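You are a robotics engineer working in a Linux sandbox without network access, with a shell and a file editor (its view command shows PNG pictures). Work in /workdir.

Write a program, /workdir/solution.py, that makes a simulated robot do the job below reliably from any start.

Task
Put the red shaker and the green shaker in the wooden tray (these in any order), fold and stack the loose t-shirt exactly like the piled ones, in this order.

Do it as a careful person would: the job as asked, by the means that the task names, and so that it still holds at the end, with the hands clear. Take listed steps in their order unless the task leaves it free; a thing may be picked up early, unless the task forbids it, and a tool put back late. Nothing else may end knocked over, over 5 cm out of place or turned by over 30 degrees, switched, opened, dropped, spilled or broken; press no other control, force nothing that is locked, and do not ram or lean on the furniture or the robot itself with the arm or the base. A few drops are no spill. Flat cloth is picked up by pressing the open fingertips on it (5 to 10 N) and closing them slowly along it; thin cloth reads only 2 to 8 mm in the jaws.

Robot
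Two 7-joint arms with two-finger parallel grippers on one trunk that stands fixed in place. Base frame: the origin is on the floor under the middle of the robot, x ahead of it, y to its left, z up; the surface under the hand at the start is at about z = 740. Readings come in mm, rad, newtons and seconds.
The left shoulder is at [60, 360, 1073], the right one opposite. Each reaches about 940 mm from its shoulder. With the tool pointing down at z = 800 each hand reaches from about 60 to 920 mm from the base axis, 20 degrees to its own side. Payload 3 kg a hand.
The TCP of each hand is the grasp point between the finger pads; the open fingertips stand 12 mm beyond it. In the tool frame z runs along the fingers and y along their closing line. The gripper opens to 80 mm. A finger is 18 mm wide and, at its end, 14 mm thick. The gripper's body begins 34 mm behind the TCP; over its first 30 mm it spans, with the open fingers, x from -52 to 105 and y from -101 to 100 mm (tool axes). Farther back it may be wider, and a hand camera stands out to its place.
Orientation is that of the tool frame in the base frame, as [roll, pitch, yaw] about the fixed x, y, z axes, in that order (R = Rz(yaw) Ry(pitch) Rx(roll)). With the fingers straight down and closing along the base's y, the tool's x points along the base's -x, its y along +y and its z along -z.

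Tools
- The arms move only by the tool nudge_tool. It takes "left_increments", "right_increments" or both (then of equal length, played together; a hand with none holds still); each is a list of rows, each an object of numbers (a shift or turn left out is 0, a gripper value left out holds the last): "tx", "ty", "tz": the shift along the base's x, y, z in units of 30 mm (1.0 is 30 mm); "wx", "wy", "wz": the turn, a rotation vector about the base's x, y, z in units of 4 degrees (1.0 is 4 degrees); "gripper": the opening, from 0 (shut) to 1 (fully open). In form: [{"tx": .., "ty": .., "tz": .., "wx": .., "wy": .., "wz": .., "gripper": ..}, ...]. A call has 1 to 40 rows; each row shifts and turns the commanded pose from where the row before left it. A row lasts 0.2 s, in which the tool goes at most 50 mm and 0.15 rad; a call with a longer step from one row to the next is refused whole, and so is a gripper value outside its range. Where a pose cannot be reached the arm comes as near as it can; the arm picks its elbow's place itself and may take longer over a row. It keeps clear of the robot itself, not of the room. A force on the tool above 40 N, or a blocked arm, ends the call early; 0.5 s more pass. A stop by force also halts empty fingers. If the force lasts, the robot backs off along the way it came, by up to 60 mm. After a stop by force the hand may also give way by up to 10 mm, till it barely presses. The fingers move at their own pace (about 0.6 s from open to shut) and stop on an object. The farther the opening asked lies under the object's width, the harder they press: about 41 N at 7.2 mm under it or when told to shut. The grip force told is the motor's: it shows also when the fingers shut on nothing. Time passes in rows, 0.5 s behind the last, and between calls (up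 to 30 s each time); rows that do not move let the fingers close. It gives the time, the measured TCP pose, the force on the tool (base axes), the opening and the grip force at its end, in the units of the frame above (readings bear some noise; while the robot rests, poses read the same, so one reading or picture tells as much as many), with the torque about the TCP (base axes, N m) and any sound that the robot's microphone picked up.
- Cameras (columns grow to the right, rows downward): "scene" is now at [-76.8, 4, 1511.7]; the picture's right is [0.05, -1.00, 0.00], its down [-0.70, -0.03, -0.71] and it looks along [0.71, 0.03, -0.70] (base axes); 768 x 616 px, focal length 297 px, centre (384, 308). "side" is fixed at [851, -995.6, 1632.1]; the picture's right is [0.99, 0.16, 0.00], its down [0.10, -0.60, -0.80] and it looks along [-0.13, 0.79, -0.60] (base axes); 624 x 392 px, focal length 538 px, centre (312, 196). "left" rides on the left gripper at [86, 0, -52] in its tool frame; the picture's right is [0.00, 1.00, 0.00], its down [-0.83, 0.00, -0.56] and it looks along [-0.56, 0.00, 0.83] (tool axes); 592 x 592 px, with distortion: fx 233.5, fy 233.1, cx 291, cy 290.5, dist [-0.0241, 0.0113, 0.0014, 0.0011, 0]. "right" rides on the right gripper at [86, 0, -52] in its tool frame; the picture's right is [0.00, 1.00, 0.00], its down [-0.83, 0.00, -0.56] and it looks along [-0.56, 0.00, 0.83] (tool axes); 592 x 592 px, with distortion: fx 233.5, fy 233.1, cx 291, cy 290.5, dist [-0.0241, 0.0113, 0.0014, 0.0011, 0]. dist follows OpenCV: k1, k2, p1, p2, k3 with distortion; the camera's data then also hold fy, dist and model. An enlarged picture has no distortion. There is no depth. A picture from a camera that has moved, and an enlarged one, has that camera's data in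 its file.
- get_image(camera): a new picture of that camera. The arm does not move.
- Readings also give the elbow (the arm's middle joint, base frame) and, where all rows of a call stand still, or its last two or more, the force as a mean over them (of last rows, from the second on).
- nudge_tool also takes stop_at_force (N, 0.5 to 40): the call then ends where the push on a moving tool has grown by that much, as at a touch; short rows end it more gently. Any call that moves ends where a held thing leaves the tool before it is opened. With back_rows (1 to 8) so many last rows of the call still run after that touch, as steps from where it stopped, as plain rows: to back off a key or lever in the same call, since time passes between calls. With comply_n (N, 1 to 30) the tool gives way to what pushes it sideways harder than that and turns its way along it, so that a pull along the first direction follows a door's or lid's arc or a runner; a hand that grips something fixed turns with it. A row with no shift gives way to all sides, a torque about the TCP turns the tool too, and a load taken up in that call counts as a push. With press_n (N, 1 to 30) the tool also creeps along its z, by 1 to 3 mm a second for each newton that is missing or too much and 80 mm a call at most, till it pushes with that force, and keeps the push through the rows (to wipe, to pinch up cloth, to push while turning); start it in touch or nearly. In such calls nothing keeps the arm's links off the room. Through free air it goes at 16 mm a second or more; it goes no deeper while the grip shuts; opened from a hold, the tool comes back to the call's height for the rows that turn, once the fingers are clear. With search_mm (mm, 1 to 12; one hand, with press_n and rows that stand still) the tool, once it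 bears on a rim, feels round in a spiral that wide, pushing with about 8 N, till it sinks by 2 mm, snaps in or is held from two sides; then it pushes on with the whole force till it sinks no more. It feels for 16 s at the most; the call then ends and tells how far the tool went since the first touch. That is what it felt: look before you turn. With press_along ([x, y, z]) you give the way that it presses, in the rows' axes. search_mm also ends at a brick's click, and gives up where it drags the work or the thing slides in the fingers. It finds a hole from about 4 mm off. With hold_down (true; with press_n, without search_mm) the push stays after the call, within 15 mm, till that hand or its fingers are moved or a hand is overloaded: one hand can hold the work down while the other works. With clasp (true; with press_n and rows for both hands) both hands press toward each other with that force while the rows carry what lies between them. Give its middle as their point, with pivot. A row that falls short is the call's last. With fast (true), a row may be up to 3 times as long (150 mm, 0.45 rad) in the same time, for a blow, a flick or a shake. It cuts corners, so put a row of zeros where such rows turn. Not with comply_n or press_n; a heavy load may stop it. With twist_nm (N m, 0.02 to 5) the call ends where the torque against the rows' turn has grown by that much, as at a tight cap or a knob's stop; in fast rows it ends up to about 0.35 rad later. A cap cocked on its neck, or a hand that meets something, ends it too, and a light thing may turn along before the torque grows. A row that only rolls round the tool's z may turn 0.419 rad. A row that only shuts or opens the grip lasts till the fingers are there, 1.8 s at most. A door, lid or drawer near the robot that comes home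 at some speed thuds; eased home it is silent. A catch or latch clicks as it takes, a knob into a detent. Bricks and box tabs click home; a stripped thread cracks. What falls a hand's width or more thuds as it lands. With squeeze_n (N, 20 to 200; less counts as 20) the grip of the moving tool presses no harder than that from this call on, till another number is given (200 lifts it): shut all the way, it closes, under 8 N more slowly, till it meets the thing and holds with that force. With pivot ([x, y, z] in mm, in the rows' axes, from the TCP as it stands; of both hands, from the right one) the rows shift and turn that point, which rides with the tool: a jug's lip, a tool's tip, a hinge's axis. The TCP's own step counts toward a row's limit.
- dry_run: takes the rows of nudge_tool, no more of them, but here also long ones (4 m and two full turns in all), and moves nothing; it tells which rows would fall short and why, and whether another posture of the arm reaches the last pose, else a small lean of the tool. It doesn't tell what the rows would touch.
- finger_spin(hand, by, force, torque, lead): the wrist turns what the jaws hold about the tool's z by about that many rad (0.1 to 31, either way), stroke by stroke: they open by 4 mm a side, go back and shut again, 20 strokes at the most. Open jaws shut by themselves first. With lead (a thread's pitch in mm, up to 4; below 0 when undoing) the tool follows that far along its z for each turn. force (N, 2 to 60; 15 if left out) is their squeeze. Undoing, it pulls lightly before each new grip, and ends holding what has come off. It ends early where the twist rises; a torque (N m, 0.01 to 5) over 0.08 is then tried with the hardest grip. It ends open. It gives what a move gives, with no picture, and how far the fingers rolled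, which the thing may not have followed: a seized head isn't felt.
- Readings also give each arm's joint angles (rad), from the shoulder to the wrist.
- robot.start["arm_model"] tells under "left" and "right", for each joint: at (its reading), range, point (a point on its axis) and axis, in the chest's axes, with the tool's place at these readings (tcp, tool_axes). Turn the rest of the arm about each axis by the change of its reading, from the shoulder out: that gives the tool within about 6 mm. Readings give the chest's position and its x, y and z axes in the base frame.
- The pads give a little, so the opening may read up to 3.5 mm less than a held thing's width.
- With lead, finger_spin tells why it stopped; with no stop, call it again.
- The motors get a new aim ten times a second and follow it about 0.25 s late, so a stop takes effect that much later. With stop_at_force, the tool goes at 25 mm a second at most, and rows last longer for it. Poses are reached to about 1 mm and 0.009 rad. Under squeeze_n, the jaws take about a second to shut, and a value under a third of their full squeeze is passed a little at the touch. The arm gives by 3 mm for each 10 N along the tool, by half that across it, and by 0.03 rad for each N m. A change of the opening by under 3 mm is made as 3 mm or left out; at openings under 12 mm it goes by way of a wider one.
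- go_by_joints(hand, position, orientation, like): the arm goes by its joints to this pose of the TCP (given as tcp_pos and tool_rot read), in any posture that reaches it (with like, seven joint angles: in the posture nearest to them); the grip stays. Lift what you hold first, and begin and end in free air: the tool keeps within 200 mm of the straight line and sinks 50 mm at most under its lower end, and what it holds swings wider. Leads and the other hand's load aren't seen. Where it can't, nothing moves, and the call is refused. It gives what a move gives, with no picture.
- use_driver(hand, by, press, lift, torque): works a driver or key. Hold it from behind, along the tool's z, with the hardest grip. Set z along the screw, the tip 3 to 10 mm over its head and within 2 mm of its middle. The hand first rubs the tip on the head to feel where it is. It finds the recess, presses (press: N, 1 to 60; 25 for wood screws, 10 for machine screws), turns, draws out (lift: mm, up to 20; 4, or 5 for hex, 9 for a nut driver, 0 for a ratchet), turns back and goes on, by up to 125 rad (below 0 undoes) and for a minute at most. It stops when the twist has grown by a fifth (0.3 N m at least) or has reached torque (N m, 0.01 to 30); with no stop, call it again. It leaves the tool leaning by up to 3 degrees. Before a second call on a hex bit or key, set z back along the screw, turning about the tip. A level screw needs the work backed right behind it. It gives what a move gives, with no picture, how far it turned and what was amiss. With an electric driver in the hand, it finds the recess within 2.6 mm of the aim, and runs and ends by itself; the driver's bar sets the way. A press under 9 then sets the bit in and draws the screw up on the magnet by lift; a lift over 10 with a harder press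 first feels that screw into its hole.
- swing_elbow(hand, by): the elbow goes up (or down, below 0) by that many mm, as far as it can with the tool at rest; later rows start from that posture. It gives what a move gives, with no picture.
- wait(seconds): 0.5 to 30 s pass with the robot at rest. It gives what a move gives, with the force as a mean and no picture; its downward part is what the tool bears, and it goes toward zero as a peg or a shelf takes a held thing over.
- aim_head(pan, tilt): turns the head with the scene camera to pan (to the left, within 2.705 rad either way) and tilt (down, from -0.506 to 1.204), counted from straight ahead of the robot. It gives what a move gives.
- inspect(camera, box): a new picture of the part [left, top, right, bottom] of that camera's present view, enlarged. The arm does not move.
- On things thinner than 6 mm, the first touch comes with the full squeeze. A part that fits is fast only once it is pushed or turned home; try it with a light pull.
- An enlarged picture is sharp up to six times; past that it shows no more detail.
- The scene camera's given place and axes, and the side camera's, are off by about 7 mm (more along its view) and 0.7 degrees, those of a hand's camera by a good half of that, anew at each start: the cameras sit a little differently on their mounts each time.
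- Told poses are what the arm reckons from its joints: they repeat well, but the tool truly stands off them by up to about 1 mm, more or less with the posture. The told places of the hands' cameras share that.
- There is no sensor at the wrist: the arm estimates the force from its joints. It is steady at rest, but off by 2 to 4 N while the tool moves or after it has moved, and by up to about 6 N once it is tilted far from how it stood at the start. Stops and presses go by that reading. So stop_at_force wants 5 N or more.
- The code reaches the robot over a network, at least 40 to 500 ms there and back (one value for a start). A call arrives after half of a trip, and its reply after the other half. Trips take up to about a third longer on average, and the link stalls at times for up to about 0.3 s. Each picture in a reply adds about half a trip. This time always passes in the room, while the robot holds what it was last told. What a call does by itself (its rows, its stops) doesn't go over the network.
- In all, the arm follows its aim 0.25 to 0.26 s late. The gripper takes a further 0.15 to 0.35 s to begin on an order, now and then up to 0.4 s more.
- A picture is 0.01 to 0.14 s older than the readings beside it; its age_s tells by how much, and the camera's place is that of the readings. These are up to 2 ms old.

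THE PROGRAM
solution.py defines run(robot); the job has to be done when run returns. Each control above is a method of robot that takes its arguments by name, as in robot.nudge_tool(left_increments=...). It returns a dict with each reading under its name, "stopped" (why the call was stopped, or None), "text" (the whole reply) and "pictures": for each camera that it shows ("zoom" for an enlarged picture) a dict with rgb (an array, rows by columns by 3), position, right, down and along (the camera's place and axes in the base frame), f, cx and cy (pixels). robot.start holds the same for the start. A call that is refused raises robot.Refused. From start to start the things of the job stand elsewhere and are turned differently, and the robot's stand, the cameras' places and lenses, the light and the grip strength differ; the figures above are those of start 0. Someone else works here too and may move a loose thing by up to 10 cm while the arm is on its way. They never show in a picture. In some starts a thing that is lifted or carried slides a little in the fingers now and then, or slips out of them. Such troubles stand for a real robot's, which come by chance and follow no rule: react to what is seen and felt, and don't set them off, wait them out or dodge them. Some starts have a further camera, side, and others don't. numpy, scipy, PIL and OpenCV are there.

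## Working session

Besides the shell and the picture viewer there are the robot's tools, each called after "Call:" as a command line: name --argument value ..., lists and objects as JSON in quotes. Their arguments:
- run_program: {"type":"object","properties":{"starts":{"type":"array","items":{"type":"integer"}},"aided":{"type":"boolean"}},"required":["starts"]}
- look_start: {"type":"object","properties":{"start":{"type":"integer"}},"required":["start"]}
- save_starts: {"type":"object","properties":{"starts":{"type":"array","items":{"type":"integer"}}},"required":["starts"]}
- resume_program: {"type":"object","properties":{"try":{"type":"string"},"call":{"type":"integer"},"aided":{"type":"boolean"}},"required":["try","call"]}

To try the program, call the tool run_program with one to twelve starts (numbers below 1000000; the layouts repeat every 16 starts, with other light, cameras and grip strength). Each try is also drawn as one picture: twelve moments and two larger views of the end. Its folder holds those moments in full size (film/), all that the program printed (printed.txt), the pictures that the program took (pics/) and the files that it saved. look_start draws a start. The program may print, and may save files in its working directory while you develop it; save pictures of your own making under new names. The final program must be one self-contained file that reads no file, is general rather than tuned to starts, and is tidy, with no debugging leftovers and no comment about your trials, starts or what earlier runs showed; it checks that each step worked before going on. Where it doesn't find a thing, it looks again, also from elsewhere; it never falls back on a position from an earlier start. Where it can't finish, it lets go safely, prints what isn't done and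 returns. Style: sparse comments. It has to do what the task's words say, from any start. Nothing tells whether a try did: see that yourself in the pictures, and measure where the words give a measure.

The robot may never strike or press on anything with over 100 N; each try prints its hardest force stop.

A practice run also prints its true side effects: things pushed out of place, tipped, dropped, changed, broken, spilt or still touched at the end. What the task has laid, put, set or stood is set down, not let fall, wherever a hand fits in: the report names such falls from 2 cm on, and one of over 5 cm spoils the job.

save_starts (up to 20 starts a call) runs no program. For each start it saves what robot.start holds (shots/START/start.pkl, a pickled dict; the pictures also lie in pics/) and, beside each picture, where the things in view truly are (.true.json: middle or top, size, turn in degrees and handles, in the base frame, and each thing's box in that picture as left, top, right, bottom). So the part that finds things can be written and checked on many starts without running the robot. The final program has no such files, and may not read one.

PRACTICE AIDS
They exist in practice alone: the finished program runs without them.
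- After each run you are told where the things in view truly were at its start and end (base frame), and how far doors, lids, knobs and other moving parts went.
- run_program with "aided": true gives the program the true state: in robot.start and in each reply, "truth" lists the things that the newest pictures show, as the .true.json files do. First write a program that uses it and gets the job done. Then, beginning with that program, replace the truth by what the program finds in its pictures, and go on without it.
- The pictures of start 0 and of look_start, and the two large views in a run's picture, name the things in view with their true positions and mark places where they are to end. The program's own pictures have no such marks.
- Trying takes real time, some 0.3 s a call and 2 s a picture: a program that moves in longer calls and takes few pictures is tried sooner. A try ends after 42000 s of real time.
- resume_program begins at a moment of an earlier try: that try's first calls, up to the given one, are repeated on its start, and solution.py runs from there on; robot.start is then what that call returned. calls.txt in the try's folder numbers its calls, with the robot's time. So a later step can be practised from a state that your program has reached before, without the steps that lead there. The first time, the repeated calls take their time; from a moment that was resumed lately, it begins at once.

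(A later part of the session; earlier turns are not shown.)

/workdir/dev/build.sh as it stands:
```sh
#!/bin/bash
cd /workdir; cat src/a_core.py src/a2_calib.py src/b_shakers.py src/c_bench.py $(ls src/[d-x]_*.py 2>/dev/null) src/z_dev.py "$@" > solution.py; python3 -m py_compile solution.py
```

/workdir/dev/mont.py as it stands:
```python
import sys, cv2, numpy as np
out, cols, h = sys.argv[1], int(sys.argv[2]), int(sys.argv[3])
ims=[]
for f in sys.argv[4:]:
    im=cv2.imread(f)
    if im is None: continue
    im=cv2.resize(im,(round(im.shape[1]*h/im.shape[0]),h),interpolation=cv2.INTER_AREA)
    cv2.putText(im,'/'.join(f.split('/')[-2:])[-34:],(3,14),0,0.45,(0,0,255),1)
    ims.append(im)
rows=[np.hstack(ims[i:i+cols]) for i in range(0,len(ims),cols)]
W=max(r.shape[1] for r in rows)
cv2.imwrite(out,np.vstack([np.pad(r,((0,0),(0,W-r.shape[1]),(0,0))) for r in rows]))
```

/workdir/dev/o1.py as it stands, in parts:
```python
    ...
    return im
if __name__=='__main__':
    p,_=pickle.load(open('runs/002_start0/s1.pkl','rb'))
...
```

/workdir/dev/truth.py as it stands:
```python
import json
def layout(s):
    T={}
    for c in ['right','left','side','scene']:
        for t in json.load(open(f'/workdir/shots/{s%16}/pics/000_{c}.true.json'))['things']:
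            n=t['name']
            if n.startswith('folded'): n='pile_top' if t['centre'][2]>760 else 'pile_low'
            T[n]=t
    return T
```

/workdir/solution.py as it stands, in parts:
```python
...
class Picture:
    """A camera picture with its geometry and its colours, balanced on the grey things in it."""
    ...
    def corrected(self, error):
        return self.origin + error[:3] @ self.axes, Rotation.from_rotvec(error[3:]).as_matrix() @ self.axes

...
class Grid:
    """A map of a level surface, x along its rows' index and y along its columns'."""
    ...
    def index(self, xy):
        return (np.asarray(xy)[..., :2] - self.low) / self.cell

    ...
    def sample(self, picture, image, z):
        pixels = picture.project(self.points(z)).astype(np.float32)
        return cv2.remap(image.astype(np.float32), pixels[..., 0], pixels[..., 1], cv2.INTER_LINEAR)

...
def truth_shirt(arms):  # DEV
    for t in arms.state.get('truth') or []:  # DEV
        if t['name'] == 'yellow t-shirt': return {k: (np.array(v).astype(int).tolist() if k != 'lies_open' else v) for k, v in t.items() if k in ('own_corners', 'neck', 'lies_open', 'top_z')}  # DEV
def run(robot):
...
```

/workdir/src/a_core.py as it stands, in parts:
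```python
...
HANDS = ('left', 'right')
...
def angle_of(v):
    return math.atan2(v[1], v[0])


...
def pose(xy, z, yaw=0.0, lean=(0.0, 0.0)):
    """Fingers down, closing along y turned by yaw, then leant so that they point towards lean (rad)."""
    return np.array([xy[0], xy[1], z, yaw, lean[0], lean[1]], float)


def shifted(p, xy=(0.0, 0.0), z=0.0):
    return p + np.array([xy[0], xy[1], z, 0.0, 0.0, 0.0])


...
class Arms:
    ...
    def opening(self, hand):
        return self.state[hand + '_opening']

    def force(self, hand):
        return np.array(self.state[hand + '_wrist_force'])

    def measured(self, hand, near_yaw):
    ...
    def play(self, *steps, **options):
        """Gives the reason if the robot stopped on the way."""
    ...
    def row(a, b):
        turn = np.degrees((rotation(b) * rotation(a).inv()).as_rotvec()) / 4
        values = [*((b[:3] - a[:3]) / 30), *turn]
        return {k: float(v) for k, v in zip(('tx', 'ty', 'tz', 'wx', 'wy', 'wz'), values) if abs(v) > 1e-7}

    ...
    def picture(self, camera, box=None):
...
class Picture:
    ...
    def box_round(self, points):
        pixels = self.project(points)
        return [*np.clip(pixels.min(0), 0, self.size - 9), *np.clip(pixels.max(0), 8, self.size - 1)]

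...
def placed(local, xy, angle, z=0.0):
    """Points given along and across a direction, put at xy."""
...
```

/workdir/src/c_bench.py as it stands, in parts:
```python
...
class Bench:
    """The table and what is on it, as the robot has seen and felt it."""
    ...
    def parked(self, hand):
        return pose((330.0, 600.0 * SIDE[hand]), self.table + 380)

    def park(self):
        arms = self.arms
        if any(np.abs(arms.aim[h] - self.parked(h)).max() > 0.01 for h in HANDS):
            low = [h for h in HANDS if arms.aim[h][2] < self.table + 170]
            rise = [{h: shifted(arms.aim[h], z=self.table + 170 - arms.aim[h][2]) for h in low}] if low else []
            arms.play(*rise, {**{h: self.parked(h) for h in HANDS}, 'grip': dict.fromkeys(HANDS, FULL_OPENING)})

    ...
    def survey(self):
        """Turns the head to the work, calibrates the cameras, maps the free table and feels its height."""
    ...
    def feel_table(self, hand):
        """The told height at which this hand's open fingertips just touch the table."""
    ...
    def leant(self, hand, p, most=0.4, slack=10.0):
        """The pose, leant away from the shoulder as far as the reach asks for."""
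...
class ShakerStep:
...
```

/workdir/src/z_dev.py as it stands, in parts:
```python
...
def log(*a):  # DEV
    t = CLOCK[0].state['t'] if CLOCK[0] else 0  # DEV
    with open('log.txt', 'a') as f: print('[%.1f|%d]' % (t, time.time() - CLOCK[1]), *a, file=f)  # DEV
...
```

View /workdir/tmp/m.png

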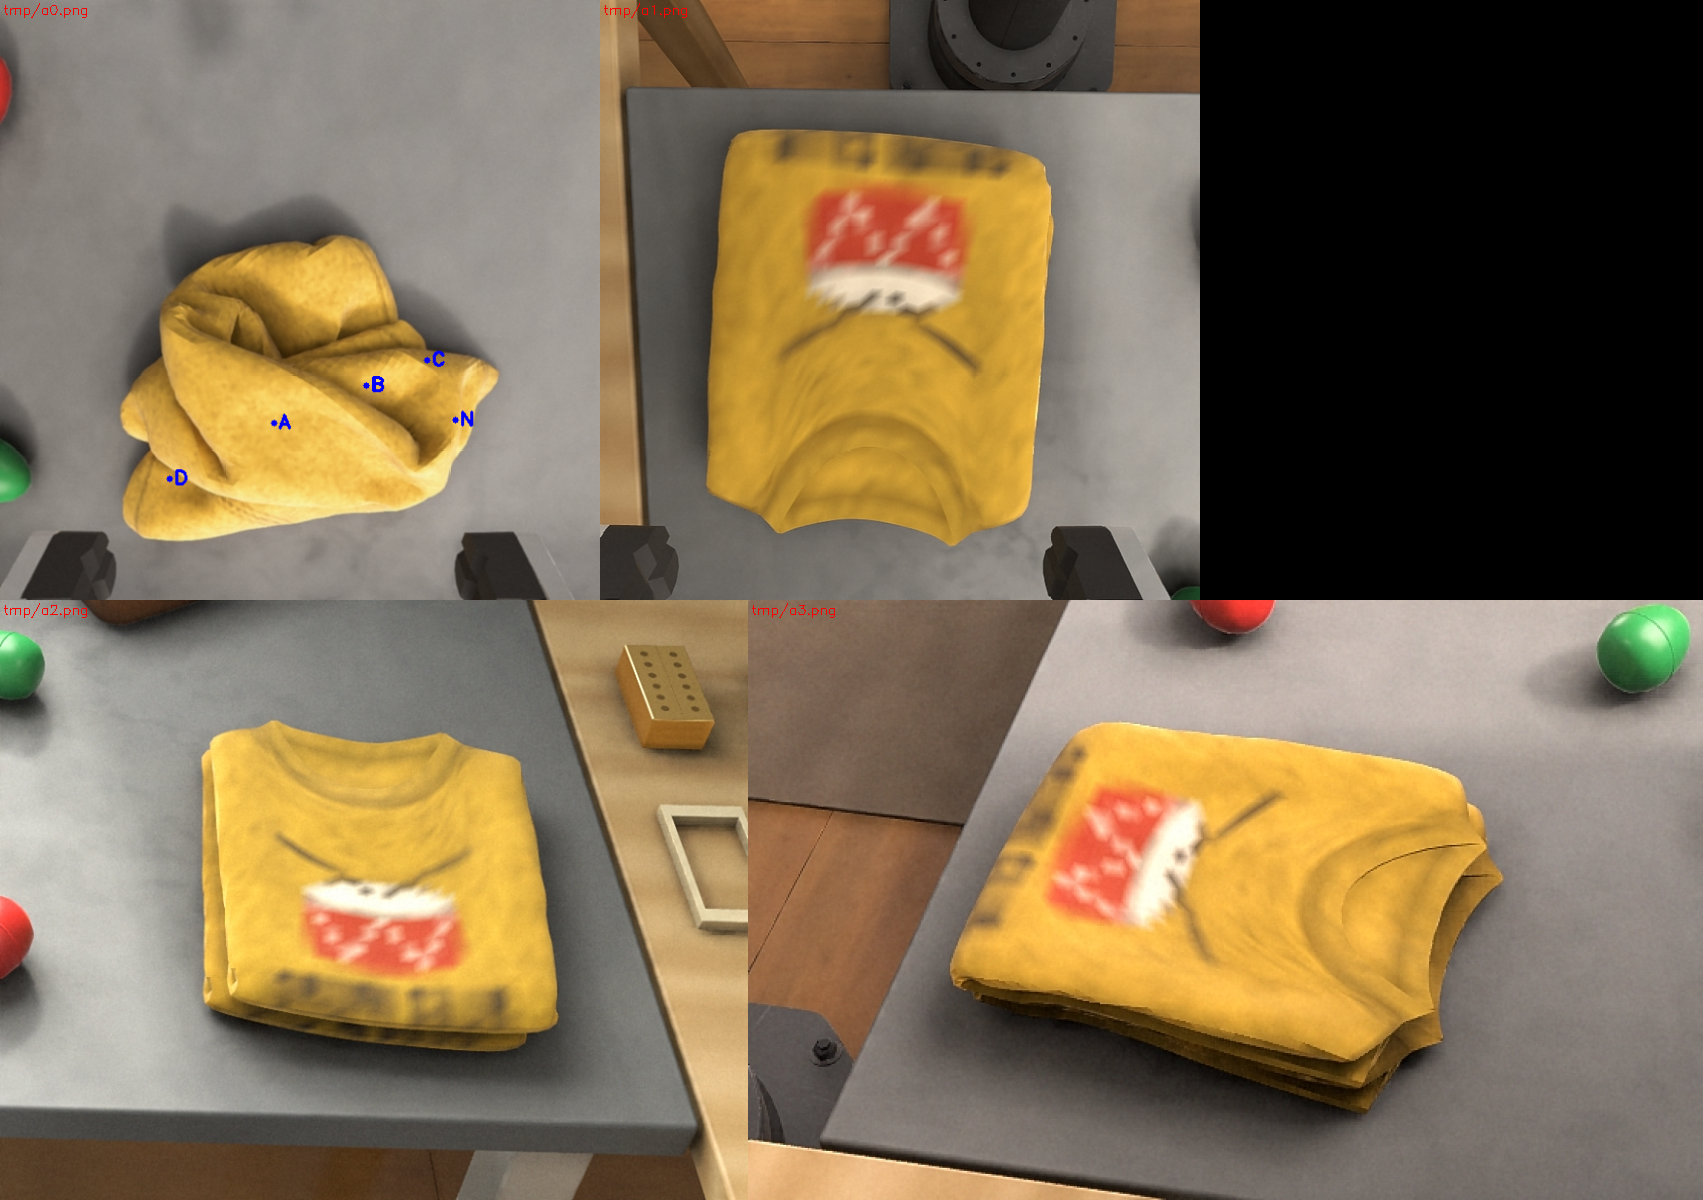

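```bash
cd /workdir; cat > dev/ortho.py <<'E'
import sys,pickle,cv2,numpy as np
sys.path.insert(0,'/workdir')
import solution as S
def load(f):
    d=pickle.load(open(f,'rb'))
    st=mount=None
    if isinstance(d,tuple):
        if len(d)==4: d,st,cam,mount=d
        else: d=d[0]
    p=S.Picture(d)
    if mount is not None: p.origin,p.axes=p.corrected(mount)
    return p,st
def shirt(st):
    for t in (st or {}).get('truth') or []:
        if t['name']=='yellow t-shirt': return t
def ortho(f,lo,hi,cell=1.0,z=742,step=50,marks=True):
    p,st=load(f); g=S.Grid(lo,hi,cell)
    im=np.dstack([g.sample(p,p.rgb[...,k],z) for k in (2,1,0)]).clip(0,255).astype(np.uint8)[::-1,::-1].copy()
    px=lambda xy:(int(round(g.shape[1]-1-g.index(xy)[1])),int(round(g.shape[0]-1-g.index(xy)[0])))
    for x in range(int(np.ceil(lo[0]/step))*step,int(hi[0]),step):
        for y in range(int(np.ceil(lo[1]/step))*step,int(hi[1]),step): cv2.circle(im,px((x,y)),1,(0,0,255) if x%100==0 and y%100==0 else (255,255,255),-1)
        if x%100==0: cv2.putText(im,str(x),(0,px((x,0))[1]+4),0,0.4,(0,0,255),1)
    for y in range(int(np.ceil(lo[1]/100))*100,int(hi[1]),100): cv2.putText(im,str(y),(px((0,y))[0]-12,im.shape[0]-3),0,0.4,(0,0,255),1)
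    t=shirt(st)
    if t and marks:
        for n,q in zip('ABCDN',t['own_corners']+[t['neck']]):
            cv2.circle(im,px(q),3,(255,0,0),-1); cv2.putText(im,n,tuple(np.add(px(q),4).tolist()),0,0.5,(255,0,0),2)
    return im,px
if __name__=='__main__':
    a=sys.argv
    lo=[float(a[3]),float(a[4])]; hi=[float(a[5]),float(a[6])]; cell=float(a[2]); cols=int(a[1])
    ims=[]
    for f in a[7:]:
        im,_=ortho(f,lo,hi,cell); cv2.putText(im,'/'.join(f.split('/')[-2:]),(30,14),0,0.45,(0,0,255),1); ims.append(im)
    while len(ims)%cols: ims.append(ims[0]*0)
    cv2.imwrite('/workdir/tmp/m.png',np.vstack([np.hstack(ims[i:i+cols]) for i in range(0,len(ims),cols)]))
E
python3 dev/ortho.py 2 0.5 580 20 880 360 runs/002_start0/l1z.pkl runs/002_start0/d1z.pkl
```

```text
(no output)
```

View /workdir/tmp/m.png

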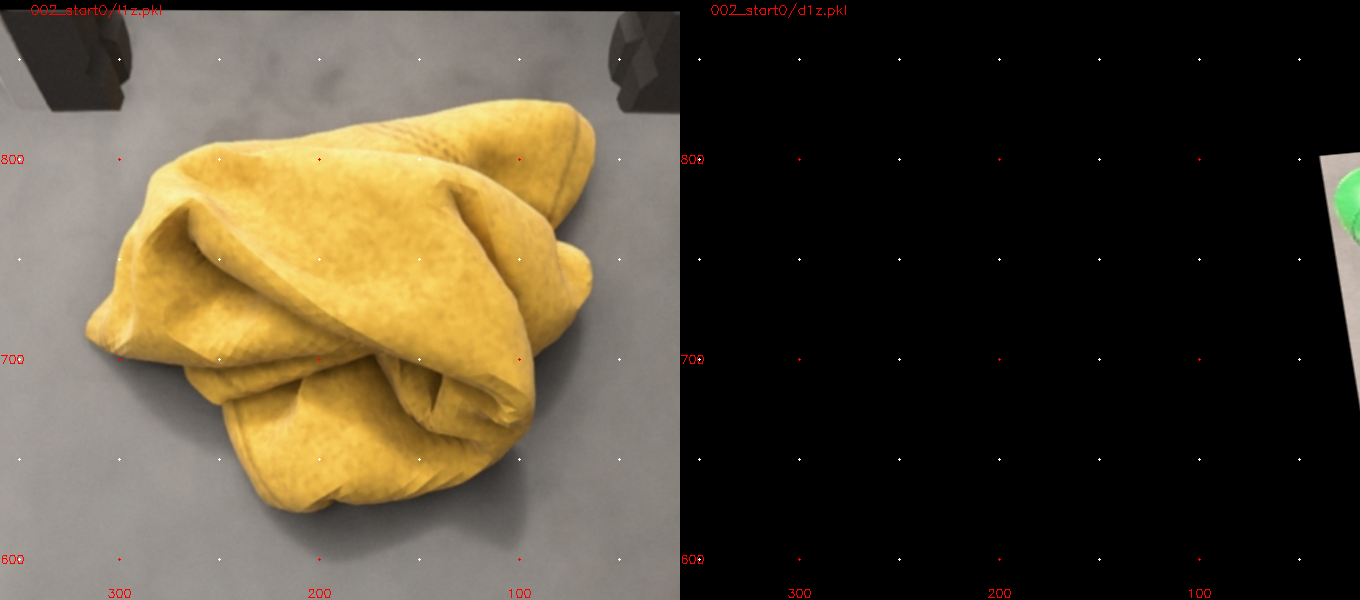

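```bash
cd /workdir; cat > dev/x.py <<'E'
import sys; sys.path.insert(0,'/workdir/dev')
from truth import layout
for s in (0,1,9,12):
    T=layout(s); print(s,T['yellow t-shirt']['own_corners'][3],T['yellow t-shirt']['neck'],T['red shaker']['centre'],T['green shaker']['centre'])
E
python3 dev/x.py; python3 - <<'E'
import pickle
d=pickle.load(open('/workdir/shots/0/start.pkl','rb')); print(d.keys()); print(d['text'][:100] if 'text' in d else '')
for s in range(16):
    d=pickle.load(open(f'/workdir/shots/{s}/start.pkl','rb')); print(s, list(d['pictures']), d['left_tcp_pos'],d['head pan, tilt'])
E
```

```text
0 [786.0, 95.0, 741.0] [745.0, 290.0, 741.0] [539.0, -12.0, 760.0] [770.0, -20.0, 760.0]
1 [699.0, 95.0, 741.0] [681.0, 294.0, 741.0] [569.0, 73.0, 760.0] [706.0, -42.0, 760.0]
9 [740.0, 53.0, 741.0] [733.0, 253.0, 741.0] [636.0, -18.0, 760.0] [563.0, 34.0, 760.0]
12 [746.0, 82.0, 741.0] [757.0, 281.0, 741.0] [566.0, 47.0, 760.0] [711.0, -68.0, 760.0]
dict_keys(['stopped', 'text', 't', 'left_tcp_pos', 'left_tool_rot', 'left_wrist_force', 'left_wrist_torque', 'left_opening', 'left_finger_force', 'left_joint angles', 'left_elbow', 'right_tcp_pos', 'right_tool_rot', 'right_wrist_force', 'right_wrist_torque', 'right_opening', 'right_finger_force', 'right_joint angles', 'right_elbow', 'chest position', 'chest axes', 'head pan, tilt', 'pictures', 'arm_model'])
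t: 0.0
left_tcp_pos: [486.5, 233.0, 1006.3]
left_tool_rot: [3.142, 0.0, -3.14]
left_wrist_force: [0.
0 ['scene', 'right', 'left', 'side'] [486.5, 233.0, 1006.3] [0.045, 0.782]
1 ['scene', 'right', 'left', 'side'] [631.1, 296.4, 1028.1] [0.072, 0.766]
2 ['scene', 'right', 'left', 'side'] [561.1, 376.6, 1066.0] [0.182, 0.78]
3 ['scene', 'right', 'left', 'side'] [508.8, 154.2, 1017.7] [0.017, 0.855]
4 ['scene', 'right', 'left', 'side'] [485.2, -18.0, 1057.1] [-0.281, 0.791]
5 ['scene', 'right', 'left', 'side'] [528.0, 407.1, 1008.1] [0.094, 0.785]
6 ['scene', 'right', 'left', 'side'] [455.9, 286.4, 1033.5] [0.047, 0.696]
7 ['scene', 'right', 'left', 'side'] [583.8, 267.8, 1043.6] [0.133, 0.817]
8 ['scene', 'right', 'left', 'side'] [521.6, 263.2, 1098.0] [0.171, 0.761]
9 ['scene', 'right', 'left', 'side'] [497.6, 208.2, 1028.0] [0.136, 0.859]
10 ['scene', 'right', 'left', 'side'] [583.0, 153.6, 1037.9] [0.026, 0.798]
11 ['scene', 'right', 'left', 'side'] [507.4, 407.5, 1064.0] [0.042, 0.693]
12 ['scene', 'right', 'left', 'side'] [594.5, 278.7, 1082.9] [0.133, 0.773]
13 ['scene', 'right', 'left', 'side'] [523.9, 63.2, 1000.9] [-0.017, 0.745]
14 ['scene', 'right', 'left', 'side'] [486.1, 262.7, 1009.4] [0.171, 0.803]
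15 ['scene', 'right', 'left', 'side'] [622.7, 133.8, 1077.0] [-0.244, 0.855]
```

```bash
cd /workdir; cat > dev/xlib.py <<'E'
STARTS = {486.5: 0, 631.1: 1, 561.1: 2, 508.8: 3, 485.2: 4, 528.0: 5, 455.9: 6, 583.8: 7, 521.6: 8, 497.6: 9, 583.0: 10, 507.4: 11, 594.5: 12, 523.9: 13, 486.1: 14, 622.7: 15}
def which(robot):
    x = robot.start['left_tcp_pos'][0]
    return STARTS[min(STARTS, key=lambda k: abs(k - x))]
def tshirt(arms):
    for t in arms.state.get('truth') or []:
        if t['name'] == 'yellow t-shirt':
            return dict(zip('ABCDN', np.array(t['own_corners'] + [t['neck']], float)))
def hs(arms, *hands):
    return ' '.join('%s %s o%.1f f%.1f F%s' % (h[0], np.round(arms.state[h + '_tcp_pos']), arms.opening(h), arms.state[h + '_finger_force'], arms.force(h)) for h in hands)
def snap(b, side=False):
    a = b.arms
    pts = [[*(b.middle + [dx, dy]), b.table + dz] for dx in (-230, 330) for dy in (-150, 560) for dz in (0, max(0, max(a.aim[h][2] * (a.opening(h) < 20) for h in HANDS) - b.table))]
    a.picture('scene', b.head_view.box_round(pts))
    t = tshirt(a)
    if side:
        try: a.picture('side')
        except Exception: pass
    return t
def xpinch(b, hand, xy, yaw, opening=55, mode='pos', high=70):
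    a = b.arms; z = b.touch[hand]
    p = b.leant(hand, pose(xy, z, yaw))
    a.play({hand: shifted(p, z=max(high, 110)), 'grip': {hand: opening}}, {hand: shifted(p, z=25)})
    a.play({hand: shifted(p, z=-6), 'speed': 25}, stop_at_force=6)
    log('touch', hs(a, hand), 'aim', a.aim[hand][2] - z)
    q = a.aim[hand]
    n = 6
    steps = [{hand: shifted(q, (0.3 * (k % 2), 0), -1.5 * (mode == 'pos')), 'grip': {hand: opening * (1 - (k + 1) / n)}} for k in range(n)] + [{'rows': 2, hand: shifted(q, z=-1.5 * (mode == 'pos'))}]
    a.play(*steps, **({'press_n': 7} if mode == 'press' else {}))
    if mode == 'press': a.aim[hand] = a.measured(hand, yaw)
    log('closed', mode, hs(a, hand))
def prelude(robot, shakers=True):
    b = Bench(robot)
    b.survey()
    for h in HANDS: b.feel_table(h)
    log(b.touch)
    if shakers:
        try: log('left over', ShakerStep(b).run())
        except Exception as e: log('shakers failed', repr(e))
    b.park()
    return b
E
cat > dev/e6.py <<'E'
def run(robot):
    s = which(robot)
    b = prelude(robot); a = b.arms
    t = snap(b)
    ang = angle_of(t['D'] - t['N']) - angle_of(np.array([786 - 745, 95 - 290.]))
    def H(x, y): return placed(np.array([x - 786., y - 95.]), t['D'][:2], ang)
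    cy = t['N'][1] - 90; Z = b.table; Q = math.pi / 2
    def two(l, r, z, yl=-Q, yr=Q): return dict(left=b.leant('left', pose(l, z, yl)), right=b.leant('right', pose(r, z, yr)))
    def stretch(x, c, z, d0, d1):
        a.play({**two((x, c + d0 / 2), (x, c - d0 / 2), z), 'speed': 200})
        log('wide', hs(a, *HANDS))
        r = a.play({**two((x, c + d1 / 2), (x, c - d1 / 2), z), 'speed': 25}, stop_at_force=5)
        d = np.linalg.norm(a.aim['left'][:2] - a.aim['right'][:2])
        log('taut', bool(r), d, hs(a, *HANDS))
        return d
    def lay(c, d, drop, x1=480, release=HANDS):
        x0 = min(x1 + drop + 20, 800)
        a.play({**two((x0, c + d / 2), (x0, c - d / 2), Z + drop + 40), 'speed': 220}, {'rows': 2})
        a.play({**two((x1, c + d / 2), (x1, c - d / 2), Z + 25), 'speed': 180})
        log('laid', hs(a, *HANDS))
        a.play({'grip': {h: 40 for h in release}, 'rows': 1}, {**{h: shifted(a.aim[h], z=120) for h in release}})
    def hems():
        b.park(); t = snap(b)
        A, B = sorted([t['A'], t['B']], key=lambda p: -p[1])
        if np.linalg.norm(A - B) < 130: log('hems close'); return
        xpinch(b, 'left', A[:2], -Q, 45); xpinch(b, 'right', B[:2], Q, 45)
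        d = min(np.linalg.norm(A - B), 260)
        c = cy - 40
        a.play({**two((560, c + d / 2), (560, c - d / 2), Z + 520), 'speed': 220})
        d = stretch(560, c, Z + 520, d, 360); t = snap(b, True)
        lay(c, d - 10, a.aim['left'][2] - t['N'][2] + 20)
        b.park(); snap(b, True)
    if s in (0, 9, 7, 10):
        if s == 9: xpinch(b, 'left', H(652, 226), ang - Q + 0.4, 60, 'press')
        else: xpinch(b, 'left', H(802, 84), ang - Q + 0.3, 64, 'press' if s == 7 else 'pos')
        a.play({'left': shifted(a.aim['left'], z=60), 'speed': 100}, {'left': pose((620, cy), Z + 620, -Q), 'speed': 250}, {'rows': 3})
        log('hang', hs(a, 'left')); t = snap(b, True)
        low = min(t, key=lambda k: t[k][2]); L = Z + 620 - t[low][2] + 25
        log('lowest', low, L)
        a.play({'left': pose((600, cy - 200), Z + L + 10, -Q), 'speed': 220}, {'rows': 2}, {'left': pose((600, cy + 120), Z + max(L - 330, 100), -Q), 'speed': 180})
        t = snap(b)
        low = min('ABCD', key=lambda k: t[k][1])
        xpinch(b, 'right', t[low][:2], Q, 60, 'press' if s == 7 else 'pos')
        if s == 10:
            a.play({'grip': {'left': 60}}, {'left': b.parked('left')})
            a.play({'right': shifted(a.aim['right'], z=60), 'speed': 100}, {'right': pose((600, cy - 100), Z + 620, Q), 'speed': 250}, {'rows': 3})
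            log('hang', hs(a, 'right')); snap(b, True)
            for k in (1, 2, 3):
                a.play({'right': pose((600, cy - 100), Z + 620, Q - k * 1.0)}, {'rows': 2}); snap(b)
            return
        a.play({**two((560, cy + 130), (560, cy - 210), Z + 450), 'speed': 200})
        d = stretch(560, cy - 40, Z + 450, L - 90, L + 40); t = snap(b, True)
        lay(cy - 40, d - 15, Z + 450 - min(p[2] for p in t.values()) + 20, 520)
        hems()
    else:
        xpinch(b, 'right', H(802, 84), ang + Q + 0.3, 64)
        xpinch(b, 'left', H(690, 256) if s == 1 else H(714, 300), ang - Q, 50)
        a.play({h: shifted(a.aim[h], z=60) for h in HANDS}, {**two((580, cy + 80), (580, cy - 120), Z + 520), 'speed': 220})
        log('hang', hs(a, *HANDS)); snap(b, True)
        d = stretch(580, cy - 20, Z + 520, 220, 480); t = snap(b, True)
        lay(cy - 20, d - 10, Z + 520 - min(p[2] for p in t.values()) + 20)
        hems()
E
dev/build.sh dev/xlib.py dev/e6.py
```

```text
(no output)
```

Call:
run_program --starts '[0,1,9,12,7,10]' --aided true

```text
start 0: the program ran to its end; ended at 199 s after 96 calls; force stops 0; side effects: none; picture: runs/007_start0/film.png
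truly, at the start (base frame, mm): red shaker middle [539.0, -12.0, 760.0], turned 141.0 degrees; shaker tray top [905.0, -132.0, 745.0], turned -62.0 degrees; green shaker middle [770.0, -20.0, 760.0], turned 61.0 degrees; yellow t-shirt middle [730.0, 176.0, 766.0], its own corners (two of the hem, then the upper outer ends) [[747.0, 167.0, 741.0], [721.0, 229.0, 741.0], [704.0, 268.0, 745.0], [786.0, 95.0, 741.0]], the middle of its top edge [745.0, 290.0, 741.0], 24% lying open; folded yellow t-shirt middle [599.0, -230.0, 771.0], turned -94.0 degrees; folded yellow t-shirt middle [609.0, -231.0, 750.0], turned -97.0 degrees; pickup ring middle [625.0, -435.0, 744.0], turned -90.0 degrees; tension nut middle [599.0, 599.0, 818.0], turned -90.0 degrees
truly, at the end (base frame, mm): red shaker middle [898.0, -149.0, 764.0], turned -67.0 degrees; shaker tray top [906.0, -131.0, 745.0], turned -63.0 degrees; green shaker middle [912.0, -96.0, 765.0], turned 163.0 degrees; yellow t-shirt middle [546.0, 263.0, 754.0], its own corners (two of the hem, then the upper outer ends) [[454.0, 306.0, 746.0], [465.0, 2.0, 754.0], [604.0, 276.0, 775.0], [567.0, 370.0, 741.0]], the middle of its top edge [591.0, 401.0, 765.0], 35% lying open; tension nut middle [599.0, 599.0, 818.0], turned -90.0 degrees
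truly, parts that move: second window handle turns from 0 (shut) to 90 (open) degrees: 0 at the start, 0 to 0 on the way, 0 at the end

start 1: the program ran to its end; ended at 196 s after 95 calls; force stops 0; side effects: none; picture: runs/007_start1/film.png
truly, at the start (base frame, mm): red shaker middle [569.0, 73.0, 760.0], turned 99.0 degrees; shaker tray top [903.0, -240.0, 745.0], turned -122.0 degrees; green shaker middle [706.0, -42.0, 760.0], turned 140.0 degrees; yellow t-shirt middle [653.0, 183.0, 766.0], its own corners (two of the hem, then the upper outer ends) [[668.0, 172.0, 741.0], [650.0, 236.0, 741.0], [638.0, 277.0, 745.0], [699.0, 95.0, 741.0]], the middle of its top edge [681.0, 294.0, 741.0], 24% lying open; folded yellow t-shirt middle [606.0, -208.0, 771.0], turned -94.0 degrees; folded yellow t-shirt middle [616.0, -209.0, 750.0], turned -96.0 degrees; pickup ring middle [625.0, -435.0, 744.0], turned -90.0 degrees; tension nut middle [599.0, 599.0, 818.0], turned -90.0 degrees; gold pickup middle [760.0, -435.0, 752.0], turned -90.0 degrees; wooden tray middle [903.0, -240.0, 757.0], turned -122.0 degrees; pickup ring middle [625.0, -520.0, 744.0], turned -90.0 degrees; black pickup middle [760.0, -520.0, 752.0], turned -90.0 degrees; drum hoop middle [660.0, 685.0, 806.0], turned -90.0 degrees
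truly, at the end (base frame, mm): red shaker middle [892.0, -251.0, 764.0], turned 77.0 degrees; shaker tray top [903.0, -240.0, 745.0], turned -122.0 degrees; green shaker middle [919.0, -213.0, 764.0], turned 124.0 degrees; yellow t-shirt middle [610.0, 158.0, 749.0], its own corners (two of the hem, then the upper outer ends) [[491.0, 23.0, 756.0], [493.0, 314.0, 750.0], [752.0, 347.0, 745.0], [718.0, 8.0, 757.0]], the middle of its top edge [778.0, 138.0, 742.0], 62% lying open; tension nut middle [599.0, 599.0, 818.0], turned -90.0 degrees
truly, parts that move: second window handle turns from 0 (shut) to 90 (open) degrees: 0 at the start, 0 to 0 on the way, 0 at the end

start 9: the program ran to its end; ended at 199 s after 96 calls; force stops 0; side effects: none; picture: runs/007_start9/film.png
truly, at the start (base frame, mm): red shaker middle [636.0, -18.0, 760.0], turned 80.0 degrees; shaker tray top [948.0, -215.0, 745.0], turned -89.0 degrees; green shaker middle [563.0, 34.0, 760.0], turned 107.0 degrees; yellow t-shirt middle [699.0, 143.0, 766.0], its own corners (two of the hem, then the upper outer ends) [[714.0, 131.0, 741.0], [699.0, 196.0, 741.0], [689.0, 237.0, 745.0], [740.0, 53.0, 741.0]], the middle of its top edge [733.0, 253.0, 741.0], 23% lying open; folded yellow t-shirt middle [595.0, -228.0, 771.0], turned -85.0 degrees; folded yellow t-shirt middle [607.0, -221.0, 750.0], turned -88.0 degrees; pickup ring middle [625.0, -435.0, 744.0], turned -90.0 degrees
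truly, at the end (base frame, mm): red shaker middle [931.0, -180.0, 764.0], turned 107.0 degrees; shaker tray top [944.0, -214.0, 745.0], turned -88.0 degrees; green shaker middle [945.0, -234.0, 764.0], turned 108.0 degrees; yellow t-shirt middle [580.0, 40.0, 754.0], its own corners (two of the hem, then the upper outer ends) [[710.0, 154.0, 745.0], [484.0, 219.0, 744.0], [614.0, 120.0, 759.0], [576.0, -31.0, 741.0]], the middle of its top edge [663.0, -86.0, 761.0], 42% lying open; tension nut middle [599.0, 599.0, 818.0], turned -90.0 degrees
truly, parts that move: second window handle turns from 0 (shut) to 90 (open) degrees: 0 at the start, 0 to 0 on the way, 0 at the end

start 12: the program ran to its end; ended at 207 s after 93 calls; force stops 0; side effects: none; picture: runs/007_start12/film.png
truly, at the start (base frame, mm): red shaker middle [566.0, 47.0, 760.0], turned 44.0 degrees; shaker tray top [903.0, -127.0, 745.0], turned -53.0 degrees; green shaker middle [711.0, -68.0, 760.0], turned 83.0 degrees; yellow t-shirt middle [713.0, 175.0, 766.0], its own corners (two of the hem, then the upper outer ends) [[727.0, 162.0, 741.0], [718.0, 228.0, 741.0], [711.0, 270.0, 745.0], [746.0, 82.0, 741.0]], the middle of its top edge [757.0, 281.0, 741.0], 24% lying open; folded yellow t-shirt middle [604.0, -262.0, 771.0], turned -89.0 degrees; folded yellow t-shirt middle [614.0, -258.0, 750.0], turned -91.0 degrees; pickup ring middle [625.0, -435.0, 744.0], turned -90.0 degrees; gold pickup middle [760.0, -435.0, 752.0], turned -90.0 degrees; pickup ring middle [625.0, -520.0, 744.0], turned -90.0 degrees; black pickup middle [760.0, -520.0, 752.0], turned -90.0 degrees; tension nut middle [599.0, 599.0, 818.0], turned -90.0 degrees
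truly, at the end (base frame, mm): red shaker middle [897.0, -109.0, 764.0], turned 73.0 degrees; shaker tray top [903.0, -127.0, 745.0], turned -53.0 degrees; green shaker middle [924.0, -157.0, 764.0], turned -106.0 degrees; yellow t-shirt middle [607.0, 157.0, 748.0], its own corners (two of the hem, then the upper outer ends) [[425.0, 87.0, 682.0], [492.0, 318.0, 760.0], [707.0, 339.0, 741.0], [715.0, -16.0, 758.0]], the middle of its top edge [795.0, 138.0, 742.0], 68% lying open; tension nut middle [599.0, 599.0, 818.0], turned -90.0 degrees
truly, parts that move: second window handle turns from 0 (shut) to 90 (open) degrees: 0 at the start, 0 to 0 on the way, 0 at the end

start 7: the program ran to its end; ended at 223 s after 100 calls; force stops 0; side effects: none; picture: runs/007_start7/film.png
truly, at the start (base frame, mm): red shaker middle [686.0, -16.0, 760.0], turned 7.0 degrees; shaker tray top [857.0, -126.0, 745.0], turned -73.0 degrees; green shaker middle [519.0, 26.0, 760.0], turned -27.0 degrees; yellow t-shirt middle [756.0, 155.0, 766.0], its own corners (two of the hem, then the upper outer ends) [[773.0, 147.0, 741.0], [746.0, 208.0, 741.0], [728.0, 246.0, 745.0], [814.0, 75.0, 741.0]], the middle of its top edge [769.0, 270.0, 741.0], 24% lying open; folded yellow t-shirt middle [605.0, -184.0, 771.0], turned -89.0 degrees; folded yellow t-shirt middle [615.0, -180.0, 750.0], turned -91.0 degrees; pickup ring middle [625.0, -385.0, 744.0], turned -90.0 degrees; pickup ring middle [625.0, -470.0, 744.0], turned -90.0 degrees; gold pickup middle [760.0, -385.0, 752.0], turned -90.0 degrees; tension nut middle [599.0, 648.0, 818.0], turned -90.0 degrees
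truly, at the end (base frame, mm): red shaker middle [869.0, -94.0, 764.0], turned 90.0 degrees; shaker tray top [857.0, -126.0, 745.0], turned -73.0 degrees; green shaker middle [855.0, -151.0, 764.0], turned -53.0 degrees; yellow t-shirt middle [630.0, 178.0, 748.0], its own corners (two of the hem, then the upper outer ends) [[432.0, 276.0, 733.0], [459.0, 15.0, 742.0], [695.0, 51.0, 741.0], [699.0, 349.0, 748.0]], the middle of its top edge [797.0, 183.0, 762.0], 70% lying open; tension nut middle [599.0, 648.0, 818.0], turned -90.0 degrees
truly, parts that move: second window handle turns from 0 (shut) to 90 (open) degrees: 0 at the start, 0 to 0 on the way, 0 at the end

start 10: the program ran to its end; ended at 144 s after 81 calls; force stops 0; side effects: none; picture: runs/007_start10/film.png
truly, at the start (base frame, mm): red shaker middle [535.0, -93.0, 760.0], turned -81.0 degrees; shaker tray top [905.0, -243.0, 745.0], turned -94.0 degrees; green shaker middle [611.0, -182.0, 760.0], turned 162.0 degrees; yellow t-shirt middle [724.0, 51.0, 766.0], its own corners (two of the hem, then the upper outer ends) [[739.0, 39.0, 741.0], [726.0, 104.0, 741.0], [717.0, 145.0, 745.0], [762.0, -41.0, 741.0]], the middle of its top edge [762.0, 159.0, 741.0], 24% lying open; folded yellow t-shirt middle [592.0, -344.0, 771.0], turned -89.0 degrees; folded yellow t-shirt middle [602.0, -340.0, 750.0], turned -92.0 degrees; tension nut middle [599.0, 499.0, 818.0], turned -90.0 degrees
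truly, at the end (base frame, mm): red shaker middle [882.0, -248.0, 764.0], turned 122.0 degrees; shaker tray top [905.0, -243.0, 745.0], turned -94.0 degrees; green shaker middle [924.0, -215.0, 764.0], turned 111.0 degrees; yellow t-shirt middle [634.0, -19.0, 780.0], its own corners (two of the hem, then the upper outer ends) [[609.0, -64.0, 757.0], [549.0, 56.0, 742.0], [646.0, 20.0, 741.0], [606.0, -62.0, 807.0]], the middle of its top edge [690.0, -65.0, 742.0], 14% lying open; tension nut middle [599.0, 499.0, 818.0], turned -90.0 degrees; drum hoop middle [660.0, 585.0, 806.0], turned -90.0 degrees
```

```bash
cd /workdir; cat > dev/lg.sh <<'E'
#!/bin/bash
# log from the end of the shaker step on
f=/workdir/runs/$1/log.txt
if grep -q 'left over\|shakers failed' $f; then sed -n '/left over\|shakers failed/,$p' $f; else cat $f; fi | sed "s/'own_corners': //; s/'top_z': /top /; s/'lies_open': /open /; s/'neck': /N/; s/, /,/g; s/  */ /g; s/stopped in row.*as was asked.*/TOUCH/" | grep -v 'side {\|side None\|TOUCH' | cut -c1-${2:-200}
E
chmod +x dev/lg.sh; dev/lg.sh 007_start7; echo; dev/lg.sh 007_start1
```

```text
[114.6|371] left over []
[114.6|374] p23 scene {top 813,[[773,147,741],[746,208,741],[728,246,745],[814,75,741]],open 0.24,N[769,270,741]}
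[122.7|444] left told [830.21 64.32 746.2 -1.25 0.21 -0.08] found [-0.61 1.58 15.6 -0. -0.01 -0. ] 6 (left hand): the force on the tool changed by as much as was asked; the c []
[122.7|444] touch l [830. 66. 762.] o63.7 f0.0 F[-2.8 -0.4 1.4] aim 9.599999999999909
[126.8|564] closed press l [832. 64. 757.] o4.5 f24.8 F[-3.9 0.5 7.7]
[131.4|701] hang l [ 619. 181. 1356.] o4.5 f25.3 F[-2.7 0.2 -0.7]
[131.4|712] p24 scene {top 1371,[[646,167,1082],[550,198,928],[621,248,939],[637,195,1330]],open 0.11,N[671,201,1155]}
[131.4|729] lowest B 457.0
[137.7|918] p26 scene {top 879,[[633,143,759],[536,22,742],[608,58,741],[617,317,835]],open 0.27,N[647,250,755]}
[144.8|1138] right told [536. 22. 745.9 1.57 0. 0. ] found [ 2.3 0.6 9.9 0.01 -0. 0.01] 7 (right hand): the force on the tool changed by as much as was asked; the []
[144.8|1138] touch r [538. 23. 756.] o59.8 f0.0 F[ 0. -1.3 4.9] aim 3.8999999999999773
[154.8|1425] closed press r [538. 23. 756.] o7.0 f2.5 F[-1.5 -2.1 6.8]
[159.8|1550] wide l [ 560. 324. 1186.] o4.5 f24.9 F[-3. -1.1 -0.9] r [ 559. -44. 1186.] o2.8 f25.1 F[-1. -0.8 1.3]
[162.2|1615] left told [ 560. 388.5 1190. -1.57 0. 0. ] found [ -0.3 -36. -3.6 0. -0. -0. ] 8 (right hand): the force on the tool changed by as much as was asked; the []
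[162.2|1615] right told [ 560. -108.5 1190. 1.57 0. 0. ] found [-0.9 36. -3.4 -0. 0. -0. ] 8 (right hand): the force on the tool changed by as much as was asked; the []
[162.2|1615] taut True 425.0004235292007 l [ 560. 352. 1186.] o4.5 f25.3 F[-1.4 -2.6 0.8] r [ 559. -72. 1187.] o2.8 f24.8 F[0.4 1.9 1.5]
[162.2|1626] p27 scene {top 1202,[[563,127,1054],[561,-67,1171],[574,101,871],[578,362,1156]],open 0.16,N[582,310,987]}
[169.2|1821] laid l [520. 346. 766.] o4.5 f25.4 F[-2.4 -2.1 1.6] r [520. -65. 765.] o2.8 f24.8 F[-1.3 0.6 3.2]
[179.3|1987] p29 scene {top 786,[[620,127,746],[487,-54,752],[775,100,741],[546,360,755]],open 0.59,N[675,338,744]}
[186.0|2039] left told [620. 127. 746.2 -1.57 0. 0. ] found [ 0.9 1. 10.9 -0. -0. 0. ] 7 (left hand): the force on the tool changed by as much as was asked; the c []
[186.0|2039] touch l [621. 128. 757.] o35.3 f0.1 F[-2.8 1.3 3.1] aim 4.899999999999977
[189.7|2123] closed pos l [621. 128. 756.] o3.8 f24.8 F[-3.9 -0.1 5.7]
[196.9|2306] right told [487. -54. 745.9 1.57 0. 0. ] found [ 1.4 -0.6 9. -0. 0.01 0. ] 7 (right hand): the force on the tool changed by as much as was asked; the []
[196.9|2306] touch r [488. -55. 755.] o44.8 f0.1 F[-0.1 0.6 6. ] aim 3.0
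[200.0|2386] closed pos r [489. -56. 755.] o1.8 f25.0 F[ 1.2 -1.3 9. ]
[205.0|2481] wide l [ 560. 252. 1260.] o3.8 f25.1 F[-2.3 -0.2 -1.1] r [ 559. 27. 1258.] o1.8 f24.7 F[-0.5 -0.6 2.8]
[208.4|2535] left told [ 560. 320. 1260. -1.57 0. 0. ] found [ -0.1 -17.2 0.8 0. 0. -0. ] 13 (left hand): the force on the tool changed by as much as was asked; the []
[208.4|2535] right told [ 560. -40. 1260. 1.57 0. 0. ] found [-1.5 18. -1.2 0. -0. 0. ] 13 (left hand): the force on the tool changed by as much as was asked; the []
[208.4|2535] taut True 324.8030172273651 l [ 560. 303. 1261.] o3.8 f25.1 F[-4.3 -3.2 1. ] r [ 558. -22. 1259.] o0.7 f25.0 F[-0.8 1.6 0.5]
[208.4|2542] p30 scene {top 1267,[[560,303,1249],[556,9,1248],[504,64,903],[578,340,919]],open 0.14,N[570,199,862]}
[215.7|2647] laid l [480. 297. 765.] o3.8 f25.3 F[-0.8 -2.7 3.7] r [480. -18. 765.] o0.7 f25.1 F[0.5 2. 1.2]
[222.2|2703] p32 scene {top 773,[[432,276,733],[459,15,742],[695,51,741],[699,349,748]],open 0.7,N[797,183,762]}

[105.3|350] left over []
[105.3|352] p22 scene {top 813,[[668,172,741],[650,236,741],[638,277,745],[699,95,741]],open 0.24,N[681,294,741]}
[112.7|402] right told [713.61 82.21 745.9 1.75 0.02 0.01] found [-0.31 -0.01 10.2 -0. -0.01 0. ] 7 (right hand): the force on the tool changed by as much as was asked; the []
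[112.7|402] touch r [713. 82. 756.] o63.7 f0.0 F[0.7 0.2 1.8] aim 4.2000000000000455
[122.1|612] closed pos r [713. 82. 755.] o4.9 f35.3 F[-1. -1.5 3.3]
[128.0|805] left told [622.46 266.11 746. -1.69 0. 0. ] found [ 0.94 0.89 14.1 0. 0. -0. ] 7 (left hand): the force on the tool changed by as much as was asked; the c []
[128.0|805] touch l [623. 267. 760.] o50.1 f0.3 F[1.3 2.4 1.9] aim 8.100000000000023
[135.8|1118] closed pos l [624. 267. 759.] o7.0 f3.8 F[2.5 0.6 3.8]
[140.8|1293] hang l [ 581. 283. 1258.] o4.2 f35.0 F[0. 1. 0.4] r [ 580. 85. 1260.] o4.9 f34.6 F[-0.5 0.1 -0.3]
[140.8|1298] p23 scene {top 1279,[[596,45,992],[564,293,929],[577,295,1234],[582,107,1249]],open 0.15,N[600,289,1191]}
[142.8|1349] wide l [ 581. 293. 1258.] o4.2 f35.3 F[-0.4 0.1 0.3] r [ 580. 74. 1260.] o4.9 f35.4 F[-1.2 0.8 0. ]
[145.6|1433] left told [ 580. 424. 1260. -1.57 0. 0. ] found [ -0.2 -86.5 -1.4 -0.01 -0. 0. ] 11 (right hand): the force on the tool changed by as much as was asked; the []
[145.6|1433] right told [ 580. -56. 1260. 1.57 0. 0. ] found [-0.7 86. 0.1 -0. 0.01 0. ] 11 (right hand): the force on the tool changed by as much as was asked; the []
[145.6|1433] taut True 307.50040650379634 l [ 580. 338. 1259.] o4.2 f34.7 F[ 0.2 -2.6 -1.7] r [ 579. 30. 1260.] o4.9 f35.4 F[-1.9 2.1 -0.8]
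[145.6|1439] p25 scene {top 1276,[[559,35,986],[542,306,931],[576,348,1234],[582,52,1248]],open 0.11,N[592,294,1201]}
[151.7|1610] laid l [479. 333. 765.] o4.2 f34.5 F[ 1.4 -3.2 3.9] r [479. 35. 765.] o4.8 f35.5 F[ 0.2 2.4 -1.3]
[157.8|1691] p27 scene {top 781,[[682,42,742],[741,309,754],[467,334,750],[485,54,745]],open 0.54,N[535,282,768]}
[163.4|1748] left told [741. 309. 746. -1.57 0. 0. ] found [-0.4 1.2 8.3 0.01 -0.01 0. ] 7 (left hand): the force on the tool changed by as much as was asked; the c []
[163.4|1748] touch l [741. 310. 754.] o45.0 f0.0 F[-0.7 2.1 1.6] aim 2.2999999999999545
[166.6|1821] closed pos l [740. 310. 754.] o2.9 f27.9 F[-1.2 2.5 4.6]
[173.2|1971] right told [682. 42. 745.9 1.57 0. 0. ] found [-0.3 1.5 8.7 -0. 0. 0. ] 7 (right hand): the force on the tool changed by as much as was asked; the []
[173.2|1971] touch r [682. 44. 755.] o44.9 f0.1 F[-1.3 0.5 1.1] aim 2.7000000000000455
[176.6|2053] closed pos r [682. 43. 754.] o4.7 f35.0 F[-2. 1.1 2.8]
[180.6|2140] wide l [ 560. 295. 1261.] o2.9 f28.3 F[ 0.7 0.7 -1.3] r [ 559. 34. 1260.] o4.7 f34.9 F[-1.1 -0.9 -1.4]
[182.7|2178] left told [ 560. 344. 1260. -1.57 0. 0. ] found [ 0.3 -24.3 1.1 0. 0. 0. ] 7 (right hand): the force on the tool changed by as much as was asked; the []
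[182.7|2178] right told [ 560. -16. 1260. 1.57 0. 0. ] found [-1.3 24.7 -0.3 -0. -0. 0. ] 7 (right hand): the force on the tool changed by as much as was asked; the []
[182.7|2178] taut True 311.0041157283935 l [ 560. 320. 1261.] o2.9 f28.6 F[-1. -0.2 -1.9] r [ 559. 9. 1260.] o4.7 f35.3 F[-1.3 2.1 -1.5]
[182.7|2183] p28 scene {top 1268,[[559,8,1252],[561,315,1256],[606,334,909],[602,12,945]],open 0.12,N[564,147,859]}
[185.5|2234] right told [ 800. 13.5 1202.1 1.57 0.36 0.18] found [-18.6 0. 2.3 0. -0.03 -0.01] ['ow 6 (row 6: the arm is stretched; short by 18.0 mm and 0.035 rad)']
[189.6|2325] laid l [479. 314. 766.] o2.9 f28.4 F[ 1.4 0.1 -1.7] r [482. 14. 765.] o4.5 f34.6 F[-1.1 -0.5 0.4]
[195.4|2371] p30 scene {top 785,[[491,23,756],[493,314,750],[752,347,745],[718,8,757]],open 0.62,N[778,138,742]}
```

```bash
cd /workdir; r=runs/007_start7; python3 dev/mont.py tmp/m.png 4 400 $r/p{24,26,27,28,29,30,32,33}.jpg runs/007_start1/p{23,25,27,28,30}.jpg
```

```text
(no output)
```

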